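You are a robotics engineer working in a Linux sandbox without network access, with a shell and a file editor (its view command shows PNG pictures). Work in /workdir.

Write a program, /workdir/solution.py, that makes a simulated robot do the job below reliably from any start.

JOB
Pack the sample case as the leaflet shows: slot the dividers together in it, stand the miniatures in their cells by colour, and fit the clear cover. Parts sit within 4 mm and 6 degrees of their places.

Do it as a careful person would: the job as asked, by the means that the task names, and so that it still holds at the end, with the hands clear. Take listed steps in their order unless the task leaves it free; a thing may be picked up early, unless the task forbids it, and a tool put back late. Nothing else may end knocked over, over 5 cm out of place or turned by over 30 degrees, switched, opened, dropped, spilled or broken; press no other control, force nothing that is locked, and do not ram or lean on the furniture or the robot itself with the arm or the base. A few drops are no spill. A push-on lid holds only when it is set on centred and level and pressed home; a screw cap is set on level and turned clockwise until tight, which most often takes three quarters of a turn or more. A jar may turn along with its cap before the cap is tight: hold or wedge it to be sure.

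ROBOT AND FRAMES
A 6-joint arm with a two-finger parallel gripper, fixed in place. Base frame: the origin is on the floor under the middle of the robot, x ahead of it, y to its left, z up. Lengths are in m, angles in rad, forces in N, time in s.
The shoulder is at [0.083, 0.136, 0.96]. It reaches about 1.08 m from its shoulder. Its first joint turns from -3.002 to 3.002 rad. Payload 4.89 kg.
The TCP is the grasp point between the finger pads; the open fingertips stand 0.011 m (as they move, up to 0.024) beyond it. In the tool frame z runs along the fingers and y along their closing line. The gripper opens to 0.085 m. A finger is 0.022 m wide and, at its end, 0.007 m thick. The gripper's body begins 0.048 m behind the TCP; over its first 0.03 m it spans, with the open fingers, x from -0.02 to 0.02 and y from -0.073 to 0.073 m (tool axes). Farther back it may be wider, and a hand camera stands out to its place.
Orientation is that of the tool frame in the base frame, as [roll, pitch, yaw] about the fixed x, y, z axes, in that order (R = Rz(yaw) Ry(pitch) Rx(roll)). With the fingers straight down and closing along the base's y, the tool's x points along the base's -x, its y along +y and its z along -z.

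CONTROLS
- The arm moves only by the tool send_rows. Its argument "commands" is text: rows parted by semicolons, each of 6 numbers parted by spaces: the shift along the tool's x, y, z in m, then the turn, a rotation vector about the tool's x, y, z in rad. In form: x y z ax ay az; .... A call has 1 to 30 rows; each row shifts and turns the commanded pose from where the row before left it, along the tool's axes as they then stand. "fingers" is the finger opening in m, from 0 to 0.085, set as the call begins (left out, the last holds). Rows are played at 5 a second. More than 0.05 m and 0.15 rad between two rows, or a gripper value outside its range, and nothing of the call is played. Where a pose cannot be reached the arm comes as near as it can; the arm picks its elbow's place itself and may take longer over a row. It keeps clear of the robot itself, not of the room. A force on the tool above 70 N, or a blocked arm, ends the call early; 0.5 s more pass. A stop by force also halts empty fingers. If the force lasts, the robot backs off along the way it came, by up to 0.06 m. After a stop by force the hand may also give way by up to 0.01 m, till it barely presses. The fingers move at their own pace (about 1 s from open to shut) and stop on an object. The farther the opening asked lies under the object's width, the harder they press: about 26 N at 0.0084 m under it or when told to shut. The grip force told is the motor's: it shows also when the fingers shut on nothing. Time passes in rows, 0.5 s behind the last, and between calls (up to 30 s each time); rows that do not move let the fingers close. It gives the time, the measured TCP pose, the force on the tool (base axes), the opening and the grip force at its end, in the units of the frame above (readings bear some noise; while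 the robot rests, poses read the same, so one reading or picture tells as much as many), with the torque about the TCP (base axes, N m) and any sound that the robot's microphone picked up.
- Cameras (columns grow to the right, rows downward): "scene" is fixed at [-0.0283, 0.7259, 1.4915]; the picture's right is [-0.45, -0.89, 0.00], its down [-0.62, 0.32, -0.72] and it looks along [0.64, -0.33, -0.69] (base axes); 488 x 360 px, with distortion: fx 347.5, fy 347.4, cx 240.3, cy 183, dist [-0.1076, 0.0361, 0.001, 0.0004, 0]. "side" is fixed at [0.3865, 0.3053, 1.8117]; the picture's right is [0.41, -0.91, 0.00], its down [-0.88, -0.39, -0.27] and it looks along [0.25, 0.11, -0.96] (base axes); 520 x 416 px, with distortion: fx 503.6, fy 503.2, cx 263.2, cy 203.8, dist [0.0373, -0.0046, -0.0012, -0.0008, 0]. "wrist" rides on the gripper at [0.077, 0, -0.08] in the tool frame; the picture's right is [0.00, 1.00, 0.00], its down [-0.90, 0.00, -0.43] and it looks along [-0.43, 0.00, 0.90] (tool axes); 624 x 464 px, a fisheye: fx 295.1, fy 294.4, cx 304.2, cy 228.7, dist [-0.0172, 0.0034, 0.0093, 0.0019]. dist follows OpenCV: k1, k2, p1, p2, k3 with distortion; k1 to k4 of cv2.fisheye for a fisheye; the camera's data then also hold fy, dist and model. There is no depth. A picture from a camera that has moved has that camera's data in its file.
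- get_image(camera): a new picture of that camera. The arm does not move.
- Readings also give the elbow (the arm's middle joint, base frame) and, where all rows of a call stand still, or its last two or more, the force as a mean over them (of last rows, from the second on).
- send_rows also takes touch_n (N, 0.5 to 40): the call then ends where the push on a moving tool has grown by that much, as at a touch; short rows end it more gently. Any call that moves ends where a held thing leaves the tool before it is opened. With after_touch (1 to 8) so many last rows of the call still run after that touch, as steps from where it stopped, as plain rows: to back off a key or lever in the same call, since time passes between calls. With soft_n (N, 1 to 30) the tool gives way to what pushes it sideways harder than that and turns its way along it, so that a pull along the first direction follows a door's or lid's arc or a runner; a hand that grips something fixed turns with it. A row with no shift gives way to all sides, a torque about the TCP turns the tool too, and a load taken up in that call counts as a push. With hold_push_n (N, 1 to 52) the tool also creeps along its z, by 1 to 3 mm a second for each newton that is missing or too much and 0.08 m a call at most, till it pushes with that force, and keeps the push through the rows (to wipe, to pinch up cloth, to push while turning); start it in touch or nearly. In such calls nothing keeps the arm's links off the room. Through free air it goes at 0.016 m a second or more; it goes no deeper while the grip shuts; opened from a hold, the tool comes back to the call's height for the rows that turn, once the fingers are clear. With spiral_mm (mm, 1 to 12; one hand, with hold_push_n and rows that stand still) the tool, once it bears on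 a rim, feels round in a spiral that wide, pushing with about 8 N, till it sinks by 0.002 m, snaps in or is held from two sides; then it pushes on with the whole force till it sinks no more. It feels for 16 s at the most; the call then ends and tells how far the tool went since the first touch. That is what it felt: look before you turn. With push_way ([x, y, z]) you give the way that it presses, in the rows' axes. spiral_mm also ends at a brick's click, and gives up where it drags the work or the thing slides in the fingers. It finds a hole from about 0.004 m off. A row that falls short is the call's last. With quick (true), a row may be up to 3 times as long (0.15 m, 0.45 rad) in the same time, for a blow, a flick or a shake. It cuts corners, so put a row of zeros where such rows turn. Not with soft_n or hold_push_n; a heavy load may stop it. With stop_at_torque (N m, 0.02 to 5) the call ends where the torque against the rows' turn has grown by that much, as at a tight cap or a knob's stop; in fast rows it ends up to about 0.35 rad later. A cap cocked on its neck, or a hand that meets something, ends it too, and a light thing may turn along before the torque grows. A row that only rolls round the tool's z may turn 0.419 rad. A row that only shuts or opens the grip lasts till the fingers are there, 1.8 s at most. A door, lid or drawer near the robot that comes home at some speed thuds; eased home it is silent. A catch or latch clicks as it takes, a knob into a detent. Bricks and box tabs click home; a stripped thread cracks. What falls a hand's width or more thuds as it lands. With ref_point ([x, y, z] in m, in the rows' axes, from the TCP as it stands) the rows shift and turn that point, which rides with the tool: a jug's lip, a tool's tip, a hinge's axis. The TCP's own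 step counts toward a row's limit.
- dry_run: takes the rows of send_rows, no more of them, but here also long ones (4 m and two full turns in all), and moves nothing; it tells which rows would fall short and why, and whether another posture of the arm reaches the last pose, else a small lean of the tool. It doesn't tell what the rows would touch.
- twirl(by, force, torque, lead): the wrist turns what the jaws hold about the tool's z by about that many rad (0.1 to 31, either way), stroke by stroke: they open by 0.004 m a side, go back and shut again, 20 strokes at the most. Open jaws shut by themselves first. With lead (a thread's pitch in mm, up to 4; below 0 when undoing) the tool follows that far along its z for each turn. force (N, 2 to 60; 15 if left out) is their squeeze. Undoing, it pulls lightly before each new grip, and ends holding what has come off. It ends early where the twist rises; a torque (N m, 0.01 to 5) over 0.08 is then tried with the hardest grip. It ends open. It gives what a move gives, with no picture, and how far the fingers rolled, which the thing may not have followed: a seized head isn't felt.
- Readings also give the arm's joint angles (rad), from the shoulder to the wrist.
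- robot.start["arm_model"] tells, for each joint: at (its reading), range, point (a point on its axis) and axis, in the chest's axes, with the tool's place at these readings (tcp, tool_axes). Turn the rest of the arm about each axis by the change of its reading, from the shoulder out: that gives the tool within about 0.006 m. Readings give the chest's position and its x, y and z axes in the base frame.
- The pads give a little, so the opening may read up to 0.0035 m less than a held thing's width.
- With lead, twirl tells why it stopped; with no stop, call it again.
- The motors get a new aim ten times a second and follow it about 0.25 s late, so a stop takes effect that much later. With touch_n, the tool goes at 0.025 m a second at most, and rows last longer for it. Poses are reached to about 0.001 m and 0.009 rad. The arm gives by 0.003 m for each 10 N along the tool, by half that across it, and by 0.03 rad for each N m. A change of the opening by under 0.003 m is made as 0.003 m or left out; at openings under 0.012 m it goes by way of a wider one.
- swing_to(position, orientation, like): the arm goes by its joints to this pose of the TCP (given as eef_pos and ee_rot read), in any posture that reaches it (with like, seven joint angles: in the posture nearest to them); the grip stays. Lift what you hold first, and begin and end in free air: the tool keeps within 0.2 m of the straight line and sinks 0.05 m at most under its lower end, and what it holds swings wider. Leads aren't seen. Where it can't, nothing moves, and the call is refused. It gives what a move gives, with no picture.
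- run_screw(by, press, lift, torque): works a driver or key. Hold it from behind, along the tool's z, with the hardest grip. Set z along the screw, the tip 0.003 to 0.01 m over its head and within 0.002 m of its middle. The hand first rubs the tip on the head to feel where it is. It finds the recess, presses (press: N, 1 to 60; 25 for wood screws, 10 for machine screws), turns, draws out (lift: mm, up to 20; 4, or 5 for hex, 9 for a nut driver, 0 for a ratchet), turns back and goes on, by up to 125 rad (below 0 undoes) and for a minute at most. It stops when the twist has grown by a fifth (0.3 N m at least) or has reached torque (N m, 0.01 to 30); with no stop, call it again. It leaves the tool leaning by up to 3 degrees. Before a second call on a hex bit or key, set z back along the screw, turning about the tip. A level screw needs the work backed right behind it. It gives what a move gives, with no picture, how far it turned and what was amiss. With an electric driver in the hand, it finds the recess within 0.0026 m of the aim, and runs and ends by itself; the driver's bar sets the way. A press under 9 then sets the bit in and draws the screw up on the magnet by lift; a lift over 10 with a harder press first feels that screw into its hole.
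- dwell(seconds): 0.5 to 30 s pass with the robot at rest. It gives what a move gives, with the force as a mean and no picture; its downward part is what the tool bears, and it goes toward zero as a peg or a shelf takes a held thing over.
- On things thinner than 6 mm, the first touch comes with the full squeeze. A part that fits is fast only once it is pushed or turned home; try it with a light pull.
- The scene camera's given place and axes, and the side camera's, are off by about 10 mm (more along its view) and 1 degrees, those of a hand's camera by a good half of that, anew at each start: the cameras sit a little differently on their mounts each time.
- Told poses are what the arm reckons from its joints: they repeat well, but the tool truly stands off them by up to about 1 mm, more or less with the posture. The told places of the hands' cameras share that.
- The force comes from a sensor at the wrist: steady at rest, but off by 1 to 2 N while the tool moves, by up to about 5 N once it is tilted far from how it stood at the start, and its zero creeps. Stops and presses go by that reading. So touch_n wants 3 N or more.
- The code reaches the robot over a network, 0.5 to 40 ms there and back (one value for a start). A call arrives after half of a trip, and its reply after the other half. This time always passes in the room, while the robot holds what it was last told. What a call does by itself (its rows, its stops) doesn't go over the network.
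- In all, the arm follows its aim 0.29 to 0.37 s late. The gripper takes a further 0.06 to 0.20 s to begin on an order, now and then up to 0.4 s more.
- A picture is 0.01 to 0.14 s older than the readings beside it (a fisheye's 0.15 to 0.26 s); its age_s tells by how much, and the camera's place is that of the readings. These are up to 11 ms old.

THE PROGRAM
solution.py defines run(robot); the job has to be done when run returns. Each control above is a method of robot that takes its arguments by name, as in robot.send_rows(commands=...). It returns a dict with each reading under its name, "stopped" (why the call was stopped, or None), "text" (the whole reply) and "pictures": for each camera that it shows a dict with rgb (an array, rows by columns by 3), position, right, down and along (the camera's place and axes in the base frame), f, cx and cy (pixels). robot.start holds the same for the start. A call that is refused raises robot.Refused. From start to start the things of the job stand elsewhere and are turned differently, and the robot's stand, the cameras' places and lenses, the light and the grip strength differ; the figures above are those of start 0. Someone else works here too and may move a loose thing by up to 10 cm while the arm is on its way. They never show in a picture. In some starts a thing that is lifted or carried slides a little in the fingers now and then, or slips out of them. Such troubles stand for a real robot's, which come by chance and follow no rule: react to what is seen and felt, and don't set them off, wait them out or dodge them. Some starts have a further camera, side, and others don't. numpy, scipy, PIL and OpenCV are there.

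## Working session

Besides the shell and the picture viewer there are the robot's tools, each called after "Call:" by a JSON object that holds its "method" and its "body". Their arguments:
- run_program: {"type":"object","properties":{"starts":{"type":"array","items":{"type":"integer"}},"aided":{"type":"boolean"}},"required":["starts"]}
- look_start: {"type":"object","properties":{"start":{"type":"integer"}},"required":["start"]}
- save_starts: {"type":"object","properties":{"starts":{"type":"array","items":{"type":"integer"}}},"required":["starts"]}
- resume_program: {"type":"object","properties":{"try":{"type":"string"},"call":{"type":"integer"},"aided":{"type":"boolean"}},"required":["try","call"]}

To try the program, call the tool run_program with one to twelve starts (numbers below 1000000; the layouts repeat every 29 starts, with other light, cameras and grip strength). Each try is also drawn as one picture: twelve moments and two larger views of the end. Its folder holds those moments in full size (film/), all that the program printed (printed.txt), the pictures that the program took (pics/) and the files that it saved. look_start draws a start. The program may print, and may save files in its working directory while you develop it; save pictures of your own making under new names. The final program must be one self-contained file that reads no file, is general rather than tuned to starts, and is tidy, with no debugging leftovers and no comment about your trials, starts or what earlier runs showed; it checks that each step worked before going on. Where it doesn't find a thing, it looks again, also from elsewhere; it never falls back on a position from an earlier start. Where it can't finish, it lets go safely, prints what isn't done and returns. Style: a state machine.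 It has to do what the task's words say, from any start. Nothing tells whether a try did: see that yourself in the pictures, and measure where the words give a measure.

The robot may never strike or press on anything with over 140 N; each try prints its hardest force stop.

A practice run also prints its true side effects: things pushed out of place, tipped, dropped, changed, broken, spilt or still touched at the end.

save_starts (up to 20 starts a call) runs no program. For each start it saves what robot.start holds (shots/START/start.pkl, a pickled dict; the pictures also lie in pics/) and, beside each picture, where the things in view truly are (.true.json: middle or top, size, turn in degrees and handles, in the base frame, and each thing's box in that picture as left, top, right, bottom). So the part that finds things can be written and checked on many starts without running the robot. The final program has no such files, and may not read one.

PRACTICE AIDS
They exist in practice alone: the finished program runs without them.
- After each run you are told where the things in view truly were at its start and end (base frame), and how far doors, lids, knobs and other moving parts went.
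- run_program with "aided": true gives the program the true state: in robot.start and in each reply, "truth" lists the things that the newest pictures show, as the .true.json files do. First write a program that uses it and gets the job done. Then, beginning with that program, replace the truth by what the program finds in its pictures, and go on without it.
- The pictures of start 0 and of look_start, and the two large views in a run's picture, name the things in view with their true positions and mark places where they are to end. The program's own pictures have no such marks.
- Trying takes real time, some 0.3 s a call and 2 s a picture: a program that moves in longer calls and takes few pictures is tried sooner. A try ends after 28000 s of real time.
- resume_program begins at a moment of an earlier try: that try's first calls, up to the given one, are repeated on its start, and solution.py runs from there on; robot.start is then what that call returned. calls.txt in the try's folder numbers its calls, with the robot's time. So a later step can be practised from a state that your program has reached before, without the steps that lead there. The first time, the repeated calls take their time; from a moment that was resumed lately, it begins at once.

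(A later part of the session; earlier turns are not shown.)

```bash
cd /workdir/dev; cat p1_arm.py p2_eye.py
```

```text
import collections
import functools
import itertools
import math
from dataclasses import dataclass

import cv2
import numpy as np
from scipy.ndimage import gaussian_filter1d, maximum_filter1d
from scipy.spatial.transform import Rotation

MM = 0.001
DEG = math.pi / 180
UP = np.array([0.0, 0.0, 1.0])


# ---------------------------------------------------------------- geometry

def unit(v):
    return v / np.linalg.norm(v, axis=-1, keepdims=True)


def wrap(angle, period=2 * math.pi):
    return (angle + period / 2) % period - period / 2


def heading(angle):
    return np.array([math.cos(angle), math.sin(angle), 0.0])


def bearing(v):
    return math.atan2(v[1], v[0])


def span(v):
    """A vector's length on the table's plane."""
    return math.hypot(v[0], v[1])


def turn(rotvec):
    return cv2.Rodrigues(np.asarray(rotvec, float))[0]


def turn_of(matrix):
    return Rotation.from_matrix(matrix).as_rotvec()


class Pose:
    """A rigid placement: position p and axes R (as columns)."""

    def __init__(self, p=(0, 0, 0), R=None):
        self.p = np.array(p, float)
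        self.R = np.eye(3) if R is None else np.array(R, float)

    @staticmethod
    def level(p, yaw):
        return Pose(p, turn(yaw * UP))

    @property
    def yaw(self):
        return bearing(self.R[:, 0])

    def __matmul__(self, other):
        return Pose(self(other.p), self.R @ other.R)

    def __call__(self, points):
        return np.asarray(points, float) @ self.R.T + self.p

    def inverse(self):
        return Pose(-self.p @ self.R, self.R.T)

    def shifted(self, by):
        return Pose(self.p + by, self.R)

    def raised(self, by):
        return self.shifted(by * UP)

    def at_height(self, z):
        return self.raised(z - self.p[2])

    def nudged(self, twist):
        """The pose after a shift and a turn in its own axes."""
        return self @ Pose(twist[:3], turn(twist[3:]))

    def to(self, other):
        """The shift and turn in its own axes that lead to another pose."""
        step = self.inverse() @ other
        return np.r_[step.p, turn_of(step.R)]


def hand_axes(facing, lean=0.0):
    """Tool axes with the fingers down and the camera looking along `facing`; `lean` swings the tips that way."""
    ahead, left = heading(facing), heading(facing + math.pi / 2)
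    return turn(-lean * left) @ np.column_stack([-ahead, left, -UP])


# ---------------------------------------------------------------- the arm

SHOULDER = np.array([0.06, 0.0, 0.96])
WRIST_OFFSET, WRIST_LINK, HAND_LENGTH = 0.133, 0.100, 0.242
STRETCH = 0.811
ROLL_LIMIT = 165 * DEG
CAMERA_ON_HAND = np.array([0.077, 0.0, -0.080])
ROW_SHIFT, ROW_TURN, ROWS_PER_CALL = 0.045, 0.14, 30


def wrist_frame(pose):
    """The wrist's place from the shoulder, the first joint's angle and the directions of the two wrist links."""
    z = pose.R[:, 2]
    wrist = pose.p - HAND_LENGTH * z - SHOULDER
    swing = bearing(wrist) - math.asin(min(1.0, WRIST_OFFSET / span(wrist)))
    across = heading(swing + math.pi / 2)
    return wrist, swing, across, unit(np.cross(z, across))


def posture(pose):
    """Shoulder-to-wrist distance, first joint and last joint that a tool pose needs."""
    wrist, swing, across, link = wrist_frame(pose)
    stretch = np.linalg.norm(wrist - WRIST_LINK * link - WRIST_OFFSET * across)
    roll = math.atan2(-pose.R[:, 0] @ np.cross(pose.R[:, 2], link), -pose.R[:, 0] @ link)
    return stretch, swing, roll


def wrist_points(pose):
    """Points on the underside of the wrist's housings."""
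    wrist, _, across, link = wrist_frame(pose)
    spine = np.array([(0, 0), (0.05, 0), (0.11, 0), (0.1, 0.06), (0.1, 0.12), (0.1, 0.16)]) @ [link, across]
    rim = [0.025 * heading(k * math.pi / 2) - 0.045 * UP for k in range(4)]
    return (SHOULDER + wrist - spine[:, None] + rim).reshape(-1, 3)


def drawn_in(pose):
    """The pose moved towards the shoulder as far as the arm's length demands."""
    inward = -heading(bearing(pose.p - SHOULDER))
    for _ in range(20):
        excess = posture(pose)[0] - STRETCH - 0.002
        if excess < 0:
            break
        pose = pose.shifted(inward * (excess + 0.0005))
    return pose


def blend(start, goal):
    """A function from 0..1 to the poses of a straight move that keeps the last joint in range."""
    ends = []
    for pose in (start, goal):
        z = pose.R[:, 2]
        axis = np.cross(-UP, z)
        tilt = axis * math.acos(np.clip(-z[2], -1, 1)) / max(np.linalg.norm(axis), 1e-9)
        facing = bearing(-turn(-tilt) @ pose.R[:, 0])
        _, swing, roll = posture(pose)
        ends.append(np.r_[pose.p, turn(-facing * UP) @ tilt, swing - roll + wrap(facing - swing + roll)])

    def between(share):
        v = ends[0] + share * (ends[1] - ends[0])
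        return Pose(v[:3], turn(v[6] * UP) @ turn(v[3:6]) @ hand_axes(0.0))

    return between, abs(ends[1][6] - ends[0][6]) + np.linalg.norm(ends[1][3:6] - ends[0][3:6])


class Arm:
    """Moves the tool in base coordinates and keeps the newest readings."""

    def __init__(self, robot):
        self.robot = robot
        self.note(robot.start)
        self.aim = self.pose

    def note(self, reply):
        self.pose = Pose(reply["eef_pos"], Rotation.from_euler("xyz", reply["ee_rot"]).as_matrix())
        self.force = np.array(reply.get("mean force", reply["ft_force"]), float)
        self.width = reply["gripper_width"]
        self.stopped = reply["stopped"]

    def play(self, poses, **options):
        """Sends the poses as rows; True if the tool came to the last of them."""
        for first in range(0, len(poses), ROWS_PER_CALL):
            batch = poses[first:first + ROWS_PER_CALL]
            rows = [before.to(after) for before, after in zip([self.aim] + batch, batch)]
            self.note(self.robot.send_rows(commands=";".join(" ".join("%.6f" % v for v in row) for row in rows),
                                           **options))
            miss = batch[-1].to(self.pose)
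            gap = np.linalg.norm(miss[:3]) + 0.1 * np.linalg.norm(miss[3:])
            if self.stopped or gap > 12 * MM:
                self.aim = self.pose
                return False
            self.aim = batch[-1].nudged(miss * (1.0 if gap > 2.5 * MM else 0.3))
        return True

    def move(self, *goals, step=ROW_SHIFT, rest=0, **options):
        """Straight moves through the goals, with `rest` still rows at the end."""
        poses, start = [], self.aim
        for goal in goals:
            between, angle = blend(start, goal)
            count = math.ceil(max(np.linalg.norm(goal.p - start.p) / step, angle / ROW_TURN, 1e-6))
            for count in range(count, 4 * count):
                leg = [drawn_in(between((i + 1) / count)) for i in range(count)]
                if all(np.linalg.norm(a.p - b.p) < 0.049 for a, b in zip([start] + leg, leg)):
                    break
            poses += leg
            start = leg[-1]
        return self.play(poses + [start] * rest, **options)

    def feel(self, goal, newtons=5.0, step=5 * MM, rest=0):
        """A slow move that ends at a touch; True if it touched."""
        return not self.move(goal, step=step, rest=rest, touch_n=newtons)

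    def fingers(self, opening):
        self.play([self.aim], fingers=opening)


# ---------------------------------------------------------------- pictures

def ramp(value, low, high):
    return np.clip((value - low) / (high - low), 0, 1)


def box(x, y, z):
    """Corners of a box; a number stands for a span about zero. All in mm."""
    spans = [(-s / 2, s / 2) if np.isscalar(s) else s for s in (x, y, z)]
    return np.array(list(itertools.product(*spans)), float) * MM


def lathe(*profile):
    """Points of a round solid from (radius, height) pairs in mm."""
    angles = np.linspace(0, 2 * math.pi, 48, endpoint=False)
    return np.vstack([np.c_[r * np.cos(angles), r * np.sin(angles), np.full(48, z)] for r, z in profile]) * MM


def fingertip(opening):
    """How far the fingertips stand beyond the TCP."""
    return float(np.interp(opening, [0.0, 0.02, 0.04, 0.06, 0.085], [0.024, 0.0237, 0.022, 0.0185, 0.011]))


def camera_on_hand():
    along = unit(np.array([-0.43, 0.0, 0.903]))
    right = np.array([0.0, 1.0, 0.0])
    return Pose(CAMERA_ON_HAND, np.column_stack([right, np.cross(along, right), along]))


class View:
    """A picture of the hand camera, with colours relative to the grey of the table."""

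    def __init__(self, picture, hand, opening, mount=None):
        self.hand = hand
        self.pose = hand @ (mount or camera_on_hand())
        self.focal = np.array([picture["f"], picture["fy"]], float)
        self.centre = np.array([picture["cx"], picture["cy"]], float)
        self.bend = np.array(picture["dist"], float)
        rgb = picture["rgb"].astype(np.float32)
        self.clear = self.unhidden(rgb.shape[:2], opening, 2.0 if mount else 9.0)
        seen = rgb[self.clear > 0]
        pale = seen[np.ptp(seen, axis=1) < 0.25 * seen.max(axis=1)]
        pale = pale if len(pale) > 500 else seen
        level = pale.sum(axis=1)
        self.rgb = rgb / np.median(pale[level > 0.6 * np.percentile(level, 90)], axis=0)

    def unhidden(self, size, opening, margin):
        """1 where the picture shows the room, 0 on the gripper and outside the lens."""
        rows, columns = np.indices(size)
        clear = np.hypot(columns - self.centre[0], rows - self.centre[1]) < 1.04 * self.focal[0]
        clear = clear.astype(np.uint8)
        half, tip = opening / 2 / MM, fingertip(opening) / MM + margin
        pieces = [box((-20, 20 + margin), (y, y + 20), (-75, -26 + margin)) for y in range(-90, 90, 20)]
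        for side in (-1, 1):
            pieces.append(box(22 + 2 * margin, (half - margin, half + 8 + margin), (-30, tip)) * [1, side, 1])
            pieces.append(box(27 + 2 * margin, (half - margin, half + 20 + margin), (-60, tip - 36)) * [1, side, 1])
        for piece in pieces:
            cv2.fillConvexPoly(clear, cv2.convexHull(self.pixels(self.hand(piece)).astype(np.int32)), 0)
        return cv2.erode(clear, np.ones((5, 5), np.uint8), borderValue=0).astype(np.float32)

    def pixels(self, points, pose=None):
        pose = pose or self.pose
        c = (np.asarray(points) - pose.p) @ pose.R
        radius = np.hypot(c[..., 0], c[..., 1]) + 1e-12
        angle = np.minimum(np.arctan2(radius, c[..., 2]), 1.5)
        bent = angle * np.polyval(np.r_[self.bend[::-1], 1.0], angle * angle)
        return c[..., :2] * (bent / radius)[..., None] * self.focal + self.centre

    @functools.lru_cache(maxsize=28)
    def map(self, name):
        if name in CONTRASTS:
            return self.rgb @ np.array(CONTRASTS[name], np.float32)
        return LIKENESS[name](*cv2.split(cv2.GaussianBlur(self.rgb, (0, 0), 0.8) + 0.03)).astype(np.float32)

    @staticmethod
    def read(image, pixels):
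        grid = pixels.astype(np.float32).reshape(-1, pixels.shape[-2], 2)
        values = cv2.remap(image, grid, None, cv2.INTER_LINEAR)
        return values.reshape(pixels.shape[:-1] + image.shape[2:])

    def at(self, name, points):
        """A map's values at points of the room, and whether the picture shows them."""
        pixels = self.pixels(points)
        return self.read(self.map(name), pixels), self.read(self.clear, pixels)


# Linear mixes of red, green and blue in which a part stands out brighter than what is around it.
CONTRASTS = {
    "brown": (2.7, -2.85, -0.85),
    "yellow": (0.4, 0.6, -1.0),
    "wood": (1.2, 0.4, -1.1),
    "pale": (1 / 3, 1 / 3, 1 / 3),
}

# How much a colour looks like a material, from 0 to 1.
LIKENESS = {
    "case": lambda r, g, b: (ramp(r / g, 1.04, 1.16) * ramp(g, 0.72, 0.52) * ramp(r / g, 2.6, 2.1)
                             * ramp(g / b, 1.55, 1.3)),
    "gold": lambda r, g, b: (np.maximum(ramp(b / g, 0.66, 0.46), ramp(b / g, 0.93, 0.85) * ramp(g, 1.35, 1.55))
                             * ramp(g / r, 0.55, 0.66) * ramp(g / r, 1.15, 1.05)),
    "brass": lambda r, g, b: ramp(b / g, 0.90, 0.65) * ramp(g / r, 0.60, 0.72) * ramp(g / r, 1.12, 1.02),
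    "tan": lambda r, g, b: (ramp(b / g, 0.92, 0.82) * ramp(b / g, 0.35, 0.48) * ramp(g / r, 0.55, 0.65)
                            * ramp(g / r, 1.05, 0.99)),
    "cream": lambda r, g, b: (ramp(b / g, 0.94, 0.88) * ramp(b / g, 0.62, 0.72) * ramp(g / r, 0.86, 0.92)
                              * ramp(g, 0.3, 0.5)),
    "red": lambda r, g, b: ramp(r / g, 1.6, 2.4) * ramp(r, 0.3, 0.5) * ramp(b / g, 0.7, 0.9),
    "blue": lambda r, g, b: ramp(b / np.maximum(r, g), 1.2, 1.7),
    "green": lambda r, g, b: ramp(g / r, 1.25, 1.8) * ramp(g / b, 1.05, 1.3),
    "white": lambda r, g, b: (ramp(np.minimum(np.minimum(r, g), b) / np.maximum(np.maximum(r, g), b), 0.68, 0.8)
                              * ramp(g, 0.45, 0.7)),
    "ivory": lambda r, g, b: ramp(b / r, 0.62, 0.75) * ramp(b / r, 1.02, 0.95) * ramp(g, 0.5, 1.3),
}


# ---------------------------------------------------------------- fitting outlines

def silhouette(view, points):
    """The corners of a convex solid that lie on its outline, in order around it."""
    towards = unit(points.mean(axis=0) - view.pose.p)
    across = unit(np.cross(towards, view.pose.R[:, 0]))
    local = (points - view.pose.p) @ np.column_stack([across, np.cross(towards, across), towards])
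    flat = local[:, :2] / np.maximum(local[:, 2:], 1e-3)
    return points[cv2.convexHull(flat.astype(np.float32), returnPoints=False)[:, 0]]


def covered(view, rim, points, margin):
    """Whether points are seen inside an outline, or outside it by less than an angle."""
    rays = unit(rim - view.pose.p)
    walls = np.cross(rays, np.roll(rays, -1, axis=0))
    walls = unit(walls[np.linalg.norm(walls, axis=1) > 1e-9])
    walls *= np.sign(walls @ rays.mean(axis=0))[:, None]
    return (unit(points - view.pose.p) @ walls.T).min(axis=1) > -margin


def outline(view, pose, pieces, hiders=(), spacing=4.0):
    """Spots on the visible outline of a part: own coordinates, pixels and outward normals."""
    rims = [silhouette(view, pose(piece)) for piece in pieces]
    points, normals = [], []
    for rim in rims:
        loop = np.vstack([rim, rim[:1]])
        sides = np.diff(loop, axis=0)
        lengths = np.linalg.norm(np.diff(view.pixels(loop), axis=0), axis=1) + 1e-6
        starts = np.r_[0, np.cumsum(lengths)]
        count = max(16, int(starts[-1] / spacing))
        where = (np.arange(count) + 0.5) * starts[-1] / count
        index = np.searchsorted(starts, where) - 1
        spots = loop[index] + sides[index] * ((where - starts[index]) / lengths[index])[:, None]
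        outward = unit(np.cross(sides[index], spots - view.pose.p))
        outward *= np.sign(((spots - rim.mean(axis=0)) * outward).sum(axis=1))[:, None]
        keep = np.ones(count, bool)
        for other in rims:
            if other is not rim:
                keep &= ~covered(view, other, spots, 0.0)
        for other in hiders:
            keep &= ~covered(view, silhouette(view, other), spots, 0.012) | (spots[:, 2] > other[:, 2].max())
        along = unit(view.pixels(spots + 1e-4 * unit(sides[index])) - view.pixels(spots))
        normal = along[:, ::-1] * [1, -1]
        normal *= np.sign(((view.pixels(spots + 1e-4 * outward) - view.pixels(spots)) * normal).sum(axis=1))[:, None]
        points.append(spots[keep])
        normals.append(normal[keep])
    points, normals = np.vstack(points), np.vstack(normals)
    pixels = view.pixels(points)
    shown = view.read(view.clear, pixels) > 0.99 if len(points) else np.zeros(0, bool)
    return pose.inverse()(points[shown]), pixels[shown], normals[shown]


def find_edges(view, contrast, pixels, normals, reach, least):
    """How far out along each normal the contrast drops most, and whether it drops enough."""
    steps = np.arange(-reach - 3, reach + 3.01, 0.5)
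    lines = pixels[:, None] + steps[:, None] * normals[:, None]
    aside = normals[:, None, ::-1] * [1, -1]
    profile = np.mean([view.read(view.map(contrast), lines + k * aside) for k in (-1.2, 0, 1.2)], axis=0)
    drop = -2 * gaussian_filter1d(profile, 1.6, axis=1, order=1)[:, 5:-5]
    steps = steps[5:-5]
    peaks = (drop[:, 1:-1] >= drop[:, :-2]) & (drop[:, 1:-1] > drop[:, 2:])
    merit = np.where(peaks, drop[:, 1:-1] * (1 - 0.5 * (steps[1:-1] / reach) ** 2), 0)
    best = merit.argmax(axis=1) + 1
    before, peak, after = (drop[np.arange(len(best)), best + k] for k in (-1, 0, 1))
    offset = steps[best] + 0.25 * (before - after) / np.minimum(before - 2 * peak + after, -1e-6)
    return offset, (merit.max(axis=1) > 0) & (peak > least)


@dataclass
class Look:
    """Convex pieces of a part whose joint outline shows in one contrast."""
    pieces: list
    contrast: str
    least: float = 0.04


@dataclass
class Fit:
    pose: Pose
    support: float
    spots: int
    spread: np.ndarray
    mount: Pose = None


SLIDING = (1, 1, 0, 0, 0, 0)


def fit(views, pose, looks, freedom, reaches=(10, 6, 3, 2), hiders=(), mount=None):
    """Lays a part's outline onto the edges in the views.

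    `freedom` is how far (m, rad) each of the part's six coordinates may be expected to be off.
    Where a `mount` is given, the camera's seat on the hand is fitted as well.
    """
    give = np.r_[freedom, [0.01] * 3 + [0.02] * 3 if mount else []]
    active = np.flatnonzero(give)
    first_pose, first_mount, state = pose, mount, np.zeros(len(give))

    def placed(values):
        return first_pose.nudged(values[:6]), mount and first_mount.nudged(values[6:])

    def misses(values, marks):
        part, seat = placed(values)
        return np.concatenate([((view.pixels(part(own), seat and view.hand @ seat) - target) * normal).sum(axis=1)
                               for view, own, target, normal in marks])

    result = Fit(pose, 0.0, 0, np.full(6, np.inf), mount)
    for reach in reaches:
        marks, total = [], 0
        for view, look in itertools.product(views, looks):
            if mount:
                view.pose = view.hand @ result.mount
            own, pixels, normals = outline(view, result.pose, look.pieces, hiders)
            total += len(own)
            if len(own):
                offset, found = find_edges(view, look.contrast, pixels, normals, reach, look.least)
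                marks.append((view, own[found], (pixels + offset[:, None] * normals)[found], normals[found]))
        if sum(len(mark[1]) for mark in marks) < 8:
            return Fit(result.pose, 0.0, total, np.full(6, np.inf), result.mount)
        miss = misses(state, marks)
        slopes = np.column_stack([(misses(state + 1e-5 * np.eye(len(give))[k], marks) - miss) / 1e-5 for k in active])
        prior = np.diag(1 / give[active] ** 2)
        change = np.zeros(len(active))
        for scale in np.geomspace(reach / 2, max(reach / 8, 0.35), 6):
            weight = 1 / (1 + ((miss + slopes @ change) / scale) ** 2) ** 2
            normal_matrix = slopes.T @ (slopes * weight[:, None]) + prior
            change = -np.linalg.solve(normal_matrix, slopes.T @ (weight * miss) + prior @ state[active])
        state[active] += change
        spread = np.zeros(len(give))
        spread[active] = np.sqrt(np.diag(np.linalg.inv(normal_matrix)))
        part, seat = placed(state)
        result = Fit(part, np.sum(np.abs(miss + slopes @ change) < 1.0) / total, total, spread[:6], seat)
    return result


# ---------------------------------------------------------------- searching the table

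def each(views, name, points):
    """A map's values at the points in each of the views, and whether that view shows them."""
    return np.array([view.at(name, points) for view in views]).swapaxes(0, 1)


def lay(views, name, points):
    """The mean of a map over the views that show each of the points, steeper looks counting more."""
    total = weights = 0
    for view in views:
        values, shown = view.at(name, points)
        weight = shown * unit(view.pose.p - points)[..., 2] ** 6
        total, weights = total + values * weight, weights + weight
    return (total / (weights + 1e-3)).astype(np.float32)


def shown(views, points):
    """1 at the points that one of the views shows."""
    return np.max([view.read(view.clear, view.pixels(points)) for view in views], axis=0)


class Plan:
    """A square grid on the table, onto which pictures are laid at any height."""

    def __init__(self, centre, radius, pitch, margin=0.14):
        self.pitch, self.z = pitch, centre[2]
        count = round((radius + margin) / pitch)
        ticks = np.arange(-count, count + 1) * pitch
        self.x, self.y = np.meshgrid(centre[0] + ticks, centre[1] + ticks)
        self.inside = np.hypot(self.x - centre[0], self.y - centre[1]) <= radius

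    def points(self, height):
        return np.dstack([self.x, self.y, np.full_like(self.x, self.z + height)])

    def lay(self, views, name, height):
        return lay(views, name, self.points(height))

    def stencil(self, yaw, zones):
        """A kernel that sums the weighted means over rectangular frames (weight, outer size, inner size)."""
        half = math.ceil(max(math.hypot(*outer) for _, outer, _ in zones) * MM / 2 / self.pitch)
        x, y = np.meshgrid(*[np.arange(-half, half + 1) * self.pitch] * 2)
        along = np.abs(x * math.cos(yaw) + y * math.sin(yaw))
        across = np.abs(y * math.cos(yaw) - x * math.sin(yaw))

        def within(size):
            return (ramp(size[0] * MM / 2 - along, -self.pitch / 2, self.pitch / 2)
                    * ramp(size[1] * MM / 2 - across, -self.pitch / 2, self.pitch / 2))

        kernel = 0
        for weight, outer, inner in zones:
            area = within(outer) - (within(inner) if inner else 0)
            kernel = kernel + weight * area / area.sum()
        return kernel.astype(np.float32)

    def peaks(self, score, apart, least, most):
        """Grid indices of the highest scores that lie some way apart."""
        score, found = np.where(self.inside, score, -1), []
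        while len(found) < most and score.max() > least:
            index = np.unravel_index(score.argmax(), score.shape)
            found.append(index)
            score[np.hypot(self.x - self.x[index], self.y - self.y[index]) < apart] = -1
        return found

    def search(self, image, zones, least, most=3, step=5 * DEG):
        """The best level poses for a rectangular pattern."""
        best, yaws = np.zeros_like(image), np.zeros_like(image)
        for yaw in np.arange(0, math.pi, step):
            score = cv2.filter2D(image, -1, self.stencil(yaw, zones), borderType=cv2.BORDER_CONSTANT)
            yaws[score > best] = yaw
            best = np.maximum(best, score)
        return [Pose.level([self.x[i], self.y[i], self.z], yaws[i]) for i in self.peaks(best, 0.06, least, most)]
```

```bash
cd /workdir/dev; cat p3_find.py p3b_fallen.py
```

```text
# ---------------------------------------------------------------- the parts

CELL = 44 * MM
RACK_FLOOR, FLOOR, LEDGE, LIP = 6 * MM, 8 * MM, 43.7 * MM, 54 * MM
DIVIDER_HEIGHT, CAP_TOP, COVER_TOP, KNOB_TOP = 44 * MM, 98 * MM, 72 * MM, 96 * MM
COLOURS = ("red", "blue", "green", "white")
DIVIDERS = {"long": 179 * MM, "short": 127 * MM}
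SLOTS = [Pose([0, k * 30 * MM, RACK_FLOOR]) for k in range(-2, 3)]

CASE_BODY = [box(194.7, 150.8, (0, 43.7)), box(182, 138, (30, 54))]
CAP = lathe((9, 80), (9, 98))
CAP_FACE = lathe((9, 97))
BOTTLE = lathe((15, 0), (18, 66), (17.6, 72), (14.5, 77), (9, 80))
SHOULDERS = lathe((17, 44), (18, 66), (17.6, 72), (14.5, 77), (9, 80))
KNOB = box(41.5, 14, (71, 96))
CAP_MIDDLE = 89 * MM * UP


def cover_bars():
    def at(middle):
        return middle - 1.55, middle + 1.55

    bars = [box(at(x), at(y), (2, 71)) for x in (-96.1, 96.1) for y in (-74, 74)]
    for z, side in itertools.product((2, 71), (-1, 1)):
        bars += [box(195.3, at(74 * side), at(z)), box(at(96.1 * side), 151.1, at(z))]
    return bars


# How each kind of part shows in a picture. A part's origin is the middle of its underside.
LOOKS = {
    "case": [Look(CASE_BODY, "brown", 0.05)],
    "long": [Look([box(span, 3, (43.99, 44)) for span in ((-89.5, -48), (-40, -4), (4, 40), (48, 89.5))],
                  "wood", 0.02)],
    "short": [Look([box(127, 3, (43.99, 44))], "wood", 0.02)],
    "cover": [Look(cover_bars() + [KNOB], "yellow", 0.02)],
    **{colour: [Look([CAP_FACE], "yellow", 0.03)] for colour in COLOURS},
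}

# The convex pieces that each kind of part fills.
SOLIDS = {
    "case": [box(195, 151, (0, 8))] + [box(195, (64 * side, 75.5 * side), (0, 54)) for side in (-1, 1)]
    + [box((86.5 * side, 97.5 * side), 151, (0, 54)) for side in (-1, 1)],
    "rack": [box(175, 155, (0, 6))] + [box((44 * side, 66 * side), 155, (0, 24)) for side in (-1, 1)],
    "cover": [box(195, 151, (0, 72)), KNOB],
    **{kind: [box(length / MM, 3, (0, 44))] for kind, length in DIVIDERS.items()},
    **{colour: [BOTTLE, CAP] for colour in COLOURS},
}


@dataclass(eq=False)
class Part:
    kind: str
    pose: Pose
    astray: bool = False

    @property
    def middle(self):
        corners = np.vstack(SOLIDS[self.kind])
        return self.pose((corners.min(axis=0) + corners.max(axis=0)) / 2)

    def solids(self):
        return [self.pose(piece) for piece in SOLIDS[self.kind]]

    def hiders(self):
        """The pieces that one can't see through."""
        return [self.pose(piece) for piece in LOOKS["cover"][0].pieces] if self.kind == "cover" else self.solids()

    def apart(self, point):
        return span(self.pose.p - point)


def steepest(views, point, count):
    """The views that show a point from the most nearly overhead."""
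    def merit(view):
        around = point + 0.04 * np.array([heading(k * math.pi / 3) for k in range(6)])
        return view.read(view.clear, view.pixels(around)).mean() * unit(view.pose.p - point)[2]

    return sorted(views, key=merit, reverse=True)[:count]


def guess_cases(views, centre, radius):
    """Likely poses of the case: dark brown frames with none of that brown around them."""
    plan = Plan(centre, radius, 4 * MM)
    zones = [(1, (192, 148), (170, 126)), (-1, (250, 206), (224, 180))]
    return plan.search(plan.lay(views, "case", LEDGE), zones, 0.25)


def find_cover(views, centre, radius):
    """The cover, told by the gold frame around its top."""
    plan = Plan(centre, radius, 2.5 * MM)
    zones = [(1, (196, 152), (188, 144)), (-0.5, (180, 136), (160, 116)), (-0.5, (224, 180), (204, 160))]
    for guess in plan.search(plan.lay(views, "brass", COVER_TOP - MM), zones, 0.12, step=3 * DEG):
        found = fit(steepest(views, guess.p, 2), guess, LOOKS["cover"], (1, 1, 0.003, 0.03, 0.03, 1), (8, 6, 4, 3, 2))
        if found.support > 0.35:
            return Part("cover", found.pose)
    return None


def guess_racks(views, centre, radius, case):
    """Likely poses of the rack: squares of tan or cream wood."""
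    plan = Plan(centre, radius, 5 * MM)
    wood = np.maximum(plan.lay(views, "tan", 0.02), plan.lay(views, "cream", 0.02))
    wood[np.hypot(plan.x - case.p[0], plan.y - case.p[1]) < 0.1] = 0
    return plan.search(wood, [(1, (160, 160), None), (-1.5, (240, 240), (205, 205))], 0.25)


def strips(views, foot, along, across):
    """How much each spot of a grid (mm) above `foot` looks like a divider's top edge; 0 where it is hidden."""
    x, y = np.meshgrid(along * MM, across * MM)
    grids = [foot(np.dstack([x, y + aside, 0 * x + DIVIDER_HEIGHT])) for aside in (0, 3.5 * MM, -3.5 * MM)]
    middle, left, right = (lay(views, "wood", grid) for grid in grids)
    seen = np.min([shown(views, grid) for grid in grids], axis=0) > 0.99
    return (ramp(middle - np.maximum(left, right), 0.01, 0.07) - 0.4) * seen


def find_rack(views, guess):
    """The rack, told by the comb that the dividers in its five slots make."""
    across, best, rack = np.arange(-100, 101), 0.2, None
    for yaw in guess.yaw + np.add.outer([0, 90], np.arange(-12, 13)).ravel() * DEG:
        foot = Pose.level(guess.p, yaw)
        lines = maximum_filter1d(strips(views, foot.raised(RACK_FLOOR), np.arange(-48, 49, 4), across).mean(axis=1), 3)
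        comb = np.mean([lines[k:k + 81] for k in range(0, 121, 30)], axis=0)
        if comb.max() > best:
            best, rack = comb.max(), Part("rack", foot @ Pose([0, across[comb.argmax() + 60] * MM, 0]))
    return rack


def between_its_ends(views, part):
    """A standing divider, shifted along itself to where its colour stops at both ends."""
    shifts, half = np.arange(-12, 12.1, 0.5) * MM, DIVIDERS[part.kind] / 2
    merit = -15 * np.abs(shifts)
    for end in (-1, 1):
        along = shifts + end * (half + np.array([[-1.5], [1.5]]) * MM)
        points = part.pose(np.dstack([along, 0 * along, 0 * along + DIVIDER_HEIGHT]))
        inside, outside = lay(views, "wood", points)
        merit += np.tanh((inside - outside) / 0.25) * (shown(views, points).min(axis=0) > 0.99)
    return Part(part.kind, part.pose @ Pose([shifts[merit.argmax()], 0, 0]))


def find_divider(views, slot):
    """The divider that stands in or near a slot; a long one is cream and has notches in its top edge."""
    along, across, spans = np.arange(-150, 151), np.arange(-5, 5.1, 0.5), np.abs(np.arange(-100, 101))
    middle = slot(np.stack(np.meshgrid(along[110:190] * MM, across * MM, DIVIDER_HEIGHT), axis=-1)[:, :, 0])
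    cream = lay(views, "cream", middle).sum(axis=1) / (shown(views, middle).sum(axis=1) + 5)
    kind = "long" if cream.max() > 0.4 else "short"
    pattern = spans < 64 if kind == "short" else (spans < 90) & (spans > 3) & (np.abs(spans - 44) > 3)
    best, guess = 8, None
    for twist in np.arange(-2, 2.1, 0.5) * DEG:
        foot = slot @ Pose.level((0, 0, 0), twist)
        match = cv2.matchTemplate(strips(views, foot, along, across), np.float32(pattern[None]), cv2.TM_CCORR)
        match -= 0.45 * np.abs(along[100:-100])
        row, column = np.unravel_index(match.argmax(), match.shape)
        if match.max() > best:
            best, guess = match.max(), foot @ Pose([along[column + 100] * MM, across[row] * MM, 0])
    if guess is None:
        return None
    found = fit(views, guess, LOOKS[kind], (0.001, 0.01, 0, 0, 0, 0.05), (5, 3, 2))
    return between_its_ends(views, Part(kind, found.pose)) if found.support > 0.4 else None


def find_held_divider(view, part):
    """The pose of a divider between the fingers, which may sit well off its middle."""
    look = Look(SOLIDS[part.kind], "wood", 0.03)
    top = Look([box(DIVIDERS[part.kind] / MM, 3, (43.99, 44))], "wood", 0.03)

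    def merit(along):
        _, pixels, normals = outline(view, rough @ Pose([along, 0, 0]), look.pieces, spacing=1.5)
        offset, found = find_edges(view, look.contrast, pixels, normals, 3, look.least)
        lengths = np.minimum(np.linalg.norm(pixels - np.roll(pixels, 1, axis=0), axis=1), 5)
        return (found * ramp(np.abs(offset), 3.0, 1.0) - 0.5) @ lengths - 0.8 * abs(along) / MM

    rough = fit([view], part.pose, [look], (0, 0.002, 0, 0.01, 0, 0.02), (8, 4, 2)).pose
    rough = rough @ Pose([max(np.arange(-18, 19) * MM, key=merit), 0, 0])
    rough = fit([view], rough, [look], (0.002, 0.001, 0, 0, 0, 0.02), (4, 3, 2)).pose
    pose = part.pose @ Pose([part.pose.to(rough)[0], 0, 0])
    found = fit([view], pose, [top], (0, 0.0005, 0, 0, 0, 0.008), (5, 3, 2))
    change = pose.to(found.pose)
    return found.pose if abs(change[1]) < 0.9 * MM and abs(change[5]) < 0.014 else pose


def colour_at(views, foot):
    """The colour of a miniature that stands at a place, read off its shoulder."""
    ring = foot + lathe((15, 76), (17, 72))[None]
    shares = {colour: lay(views, colour, ring).mean() for colour in COLOURS}
    best = max(COLOURS[:3], key=shares.get)
    return best if shares[best] > 0.2 else "white" if shares["white"] > 0.35 else None


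def find_miniatures(views, centre, radius):
    """The miniatures that stand at the level of `centre`, told by their gold caps."""
    plan = Plan(centre, radius, 2 * MM, 0.03)
    gold = plan.lay(views, "gold", CAP_TOP - 4 * MM)
    score = cv2.filter2D(gold, -1, plan.stencil(0, [(1, (14, 14), None), (-1.5, (44, 44), (32, 32))]))
    parts = []
    for index in plan.peaks(score, 0.03, 0.3, 24):
        guess = Pose([plan.x[index], plan.y[index], centre[2]])
        near = steepest(views, guess.p + CAP_TOP * UP, 2)
        found = fit(near, guess, LOOKS["red"], SLIDING, (6, 4, 3, 2))
        colour = colour_at(near, found.pose.p)
        gold, clear = each(near, "gold", found.pose(CAP_FACE[None] * [0.5, 0.5, 1]))
        if colour and found.support > 0.35 and (gold + 1 - clear).mean(axis=(1, 2)).min() > 0.3:
            parts.append(Part(colour, found.pose))
    return parts


# ---------------------------------------------------------------- parts that have fallen

def probes(xs, zs):
    """Points in a part's x-z plane, on both sides of its z axis; a width may be a function of the height (mm)."""
    return np.array([(side * (x(z) if callable(x) else x), 0, z) for x in xs for z in zs for side in (-1, 1)]) * MM


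def miniature_marks(colour):
    body, heights = "ivory" if colour == "white" else colour, range(10, 70, 11)
    return [(body, 0.6, probes([4, lambda z: 12.5 + z / 22], heights)),
            (body, -0.6, probes([lambda z: 17.5 + z / 22], heights)),
            ("gold", 0.4, probes([2, 6.5], (83, 89, 95))), ("gold", -0.4, probes([11.5], (85, 93)))]


# Where a material must show on a part (positive weight) and where, just beside it, it must not.
MARKS = {colour: miniature_marks(colour) for colour in COLOURS}
CORES = {colour: probes([0], range(15, 95, 15)) for colour in COLOURS}


def resemblance(views, kind, origins, axes, roofs):
    """How well the views bear out each of many poses of a part, unless it would float or stick in other things."""
    total, weights = 0, 0.2
    for view in views:
        frames = axes.copy()
        if kind in COLOURS:
            frames[:, :, 0] = unit(np.cross(axes[:, :, 2], origins + 0.05 * axes[:, :, 2] - view.pose.p))
        for name, weight, points in MARKS[kind]:
            values, clear = view.at(name, origins[:, None] + points @ frames.swapaxes(1, 2))
            total = total + weight * (values * clear).mean(axis=1)
            weights = weights + max(weight, 0) * clear.mean(axis=1)
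    gaps = roofs.over(origins[:, None] + CORES[kind] @ axes.swapaxes(1, 2))
    return total / weights - 0.6 * ramp(gaps, 6 * MM, -4 * MM).mean(axis=1) - 0.4 * ramp(gaps.min(axis=1), 0.025, 0.05)


def rate(views, part, roofs):
    return resemblance(views, part.kind, part.pose.p[None], part.pose.R[None], roofs)[0]


def home_in(views, part, roofs, shift, swing):
    """Narrows a random search down on the pose that resembles the views most; returns the part and its score."""
    middle, pose, chance = CORES[part.kind].mean(axis=0), part.pose, np.random.default_rng(0)
    for spread in 0.75 ** np.arange(8):
        twists = spread * chance.normal(size=(240, 6)) * np.repeat([shift, swing], 3)
        axes = pose.R @ Rotation.from_rotvec(twists[:, 3:]).as_matrix()
        scores = resemblance(views, part.kind, pose(middle + twists[:, :3]) - axes @ middle, axes, roofs)
        pose = (pose @ Pose(middle)).nudged(twists[np.argsort(-scores)[:16]].mean(axis=0)) @ Pose(-middle)
    part = Part(part.kind, pose, True)
    return part, rate(views, part, roofs)


def find_caps(views, centre, radius):
    """The middles of gold spots of a cap's size at any height, from where the views' rays to them cross."""
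    plan, heights = Plan(centre, radius, 3 * MM, 0.02), np.arange(10, 150, 7) * MM
    stencil, scores = plan.stencil(0, [(1, (12, 12), None), (-0.7, (44, 44), (32, 32))]), []
    for height in heights:
        gold, clear = each(views, "gold", plan.points(height))
        scores.append(cv2.filter2D((gold * clear).sum(axis=0) / (clear.sum(axis=0) + 0.6), -1, stencil))
    scores, caps = np.array(scores), []

    def vouches(view, spot):
        gold, clear = view.at("gold", spot + probes([0, 4], (-3, 3))[None])
        ray = unit(spot - view.pose.p)
        return (gold * clear).mean() > 0.4 and all(np.linalg.norm(np.cross(ray, cap - spot)) > 0.014 for cap in caps)

    for index in plan.peaks(scores.max(axis=0), 0.02, 0.3, 60):
        spot = plan.points(heights[scores[:, index[0], index[1]].argmax()])[index]
        if sum(vouches(view, spot) for view in views) >= 2:
            caps.append(spot)
    return caps


def is_new(earlier, spot):
    """Whether earlier views show that there was nothing golden at a spot."""
    gold, clear = each(earlier, "gold", spot + np.vstack([box(12, 12, 12), box(5, 5, 5)])[None])
    return bool(((gold.max(axis=(1, 2)) < 0.4) & (clear.min(axis=(1, 2)) == 1)).any())


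def find_fallen_miniature(views, cap, roofs):
    """The miniature that a cap belongs to, however it lies, and its score."""
    axes = Rotation.random(900, random_state=0).as_matrix()
    origins = cap - axes @ CAP_MIDDLE
    scores = {colour: resemblance(views, colour, origins, axes, roofs) for colour in COLOURS}
    colour = max(COLOURS, key=lambda name: scores[name].max())
    best = scores[colour].argmax()
    return home_in(views, Part(colour, Pose(origins[best], axes[best])), roofs, 5 * MM, 0.12)
```

```bash
cd /workdir/dev; cat p4_plan.py
```

```text
# ---------------------------------------------------------------- choosing grasps

MOST_TILT = 58 * DEG


@functools.lru_cache(maxsize=None)
def hand_points(opening):
    """Points that fill the hand, in its own axes."""
    def filled(*spans):
        corners = box(*spans)
        ticks = [np.linspace(low, high, 2 + int((high - low) / (7 * MM)))
                 for low, high in zip(corners.min(axis=0), corners.max(axis=0))]
        return np.stack(np.meshgrid(*ticks), axis=-1).reshape(-1, 3)

    half, tip = opening / 2 / MM, fingertip(opening) / MM
    finger = np.vstack([filled(22, (half, half + 8), (tip - 38, tip)), filled(27, (half, 47), (-48, -36)),
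                        filled(27, (half, half + 16), (tip - 46, tip - 38)),
                        filled(27, (half, half + 31), (-48, tip - 45))])
    body = [filled(40, 146, (-80, -48)), filled(80, 80, (-190, -75)), filled((-68, -30), 50, (-120, -75)),
            filled((55, 102), 40, (-115, -70)), filled(120, 120, (-200, -190))]
    return np.vstack([finger, finger * [1, -1, 1]] + body)


class Roofs:
    """How high the known things stand over each place of the table."""
    PITCH, SIZE = 2 * MM, 1.3

    def __init__(self, parts, table):
        self.heights = np.full((round(2 * self.SIZE / self.PITCH),) * 2, table, np.float32)
        for solid in sorted((solid for part in parts for solid in part.solids()), key=lambda s: s[:, 2].max()):
            cv2.fillConvexPoly(self.heights, cv2.convexHull(self.cells(solid)), float(solid[:, 2].max()))
        self.heights = cv2.dilate(self.heights, np.ones((3, 3), np.uint8))

    def cells(self, points):
        return np.clip(np.round((points[..., :2] + self.SIZE) / self.PITCH), 0, len(self.heights) - 1).astype(np.int32)

    def over(self, points):
        """How high each point is over the things under it."""
        cells = self.cells(points)
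        return points[..., 2] - self.heights[cells[..., 1], cells[..., 0]]

    def room(self, points):
        """How far each point is from the nearest thing."""
        bare = (self.heights == self.heights.min()).astype(np.uint8)
        cells = self.cells(points)
        return cv2.distanceTransform(bare, cv2.DIST_L2, 3)[cells[..., 1], cells[..., 0]] * self.PITCH


@dataclass
class Grasp:
    """Where the hand goes, the part's pose in the hand, and how thick the part is between the fingers."""
    hand: Pose
    hold: Pose
    thickness: float

    @staticmethod
    def of(pose, grip, thickness):
        return Grasp(pose @ grip, grip.inverse(), thickness * MM)

    @property
    def opening(self):
        return self.thickness + (13 if self.thickness < 20 * MM else 17) * MM


def pinch(point, facing, lean, depth):
    """The hand with its axis through a point and its closed fingertips `depth` beyond it."""
    axes = hand_axes(facing, lean)
    return Pose(point + (depth - fingertip(0.01)) * axes[:, 2], axes)


def cap_pinch(lean):
    """The hand on a miniature's cap, as far down as its shoulder allows."""
    slope = abs(lean) * DEG
    height = 91 + 4 * math.sin(slope)
    depth = min(9.5, (height - 81.5 - 11 * math.sin(slope)) / math.cos(slope))
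    return pinch(height * MM * UP, 0.0, lean * DEG, depth * MM)


def fallen_miniature_grasps(part):
    """Grasps all around a miniature that lies or leans, by its cap or by its body."""
    grips = [(0.5, cap_pinch(sign * lean), 18) for lean in (0, 20, 35, 50, 70, 90) for sign in (-1, 1)]
    for height, lean, sign, depth in itertools.product(
            range(60, 10, -8), (35, 50, 65, 90, 115, 130, 150, 180), (-1, 1), (8, 3)):
        if 95 - height <= lean <= 205 - 2 * height:
            grips.append((abs(height - 50) / 60 + (8 - depth) / 8,
                          pinch(height * MM * UP, 0.0, sign * lean * DEG, depth * MM), 30 + height // 11))
    for roll in range(0, 360, 15):
        rolled = part.pose @ Pose.level((0, 0, 0), bearing(part.pose.R[2]) + roll * DEG)
        for cost, grip, thickness in grips if abs(rolled.R[2, 1]) < 0.3 else ():
            grasp = Grasp.of(rolled, grip, thickness)
            yield cost + 8 * abs(rolled.R[2, 1]) + grasp.hand.R[2, 2] + grip.R[2, 2], grasp


def grasps(part):
    """Ways to take a part, each with what speaks against it."""
    outward = bearing(part.pose.p - SHOULDER)
    if part.kind in DIVIDERS:
        offsets = (0, 22, -22, 60, -60) if part.kind == "long" else (0, 44, -44)
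        for flip, lean, offset, depth, sway in itertools.product(
                (0, math.pi), (0, 10, -10, -20, -28, -35, -42), offsets, (33, 24, 13), (0, 3, -3, 5.5, -5.5)):
            swayed = part.pose @ Pose(R=turn([sway * DEG, 0, 0]))
            grip = pinch(np.array([offset, 0, 44 - depth / 2]) * MM, flip, lean * DEG, depth / 2 * MM)
            yield (abs(lean) / 10 + abs(offset) / 20 + (33 - depth) / 7 + abs(sway) / 2
                   + 0.1 * abs(wrap(part.pose.yaw + flip - outward)), Grasp.of(swayed, grip, 3))
    elif part.kind == "cover":
        for flip, lean in itertools.product((0, math.pi), (0, -15, -30)):
            grip = pinch(88 * MM * UP, flip, lean * DEG, (13 + lean / 6) * MM)
            yield abs(lean) + abs(wrap(part.pose.yaw + flip - outward)), Grasp.of(part.pose, grip, 16)
    elif part.astray:
        yield from fallen_miniature_grasps(part)
    else:
        for swing, lean in itertools.product(range(-165, 180, 15), (0, 10, 20, -20, -28, -35, -42, -48, -54)):
            yield (abs(lean) / 5 + abs(swing) / 90,
                   Grasp.of(Pose.level(part.pose.p, outward + swing * DEG), cap_pinch(lean), 18))


def turned_alike(kind, pose):
    """All the poses in which a part of this kind looks the same."""
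    return [pose @ Pose.level((0, 0, 0), yaw * DEG) for yaw in range(0, 360, 15 if kind in COLOURS else 180)]


def shortfall(hand, opening, roofs, lift):
    """By how much a hand pose lacks reach or room; 0 if it is fine."""
    lack = max(0.0, math.cos(MOST_TILT) + hand.R[2, 2])
    if lack:
        return 0.1 + lack
    for pose in (hand, hand.raised(lift)):
        stretch, _, roll = posture(pose)
        lack += 3 * max(0.0, stretch - STRETCH, 0.25 - stretch) + 0.2 * max(0.0, abs(roll) - ROLL_LIMIT)
    if lack > 0.02:
        return 0.05 + lack
    return lack + max(0.0, MM - roofs.over(np.vstack([hand(hand_points(opening)), wrist_points(hand)])).min())


def best_seat(kind, place, hold, opening, roofs):
    """Of the poses that fill a place, the handiest for a part held this way, and its shortfall."""
    grip, best = hold.inverse(), None

    def handiness(seat):
        stretch, _, roll = posture(seat @ grip)
        return stretch + 0.03 * abs(roll) + abs((seat @ grip).R[2, 1])

    for seat in sorted(turned_alike(kind, place), key=handiness):
        lack = shortfall(seat @ grip, opening, roofs, 0.06)
        if best is None or lack < best[1]:
            best = seat, lack
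        if lack == 0:
            break
    return best


def best_grasp(part, places, roofs, misses=0):
    """The plainest grasp that has reach and room at the part and at one of the places, and its shortfall.

    The more grasps have missed before, the more the choice is varied.
    """
    chance = np.random.default_rng(misses)
    options = [grasp for _, grasp in sorted(grasps(part), key=lambda option: option[0] + misses * chance.random())]
    lacks, best = {}, None
    for place, (index, grasp) in itertools.product(places, enumerate(options)):
        if index not in lacks:
            lacks[index] = shortfall(grasp.hand, grasp.opening, roofs, 0.04)
        if best is None or lacks[index] < best[1]:
            lack = lacks[index] + best_seat(part.kind, place, grasp.hold, grasp.opening, roofs)[1]
            if best is None or lack < best[1]:
                best = grasp, lack
        if best[1] == 0:
            break
    return best
```

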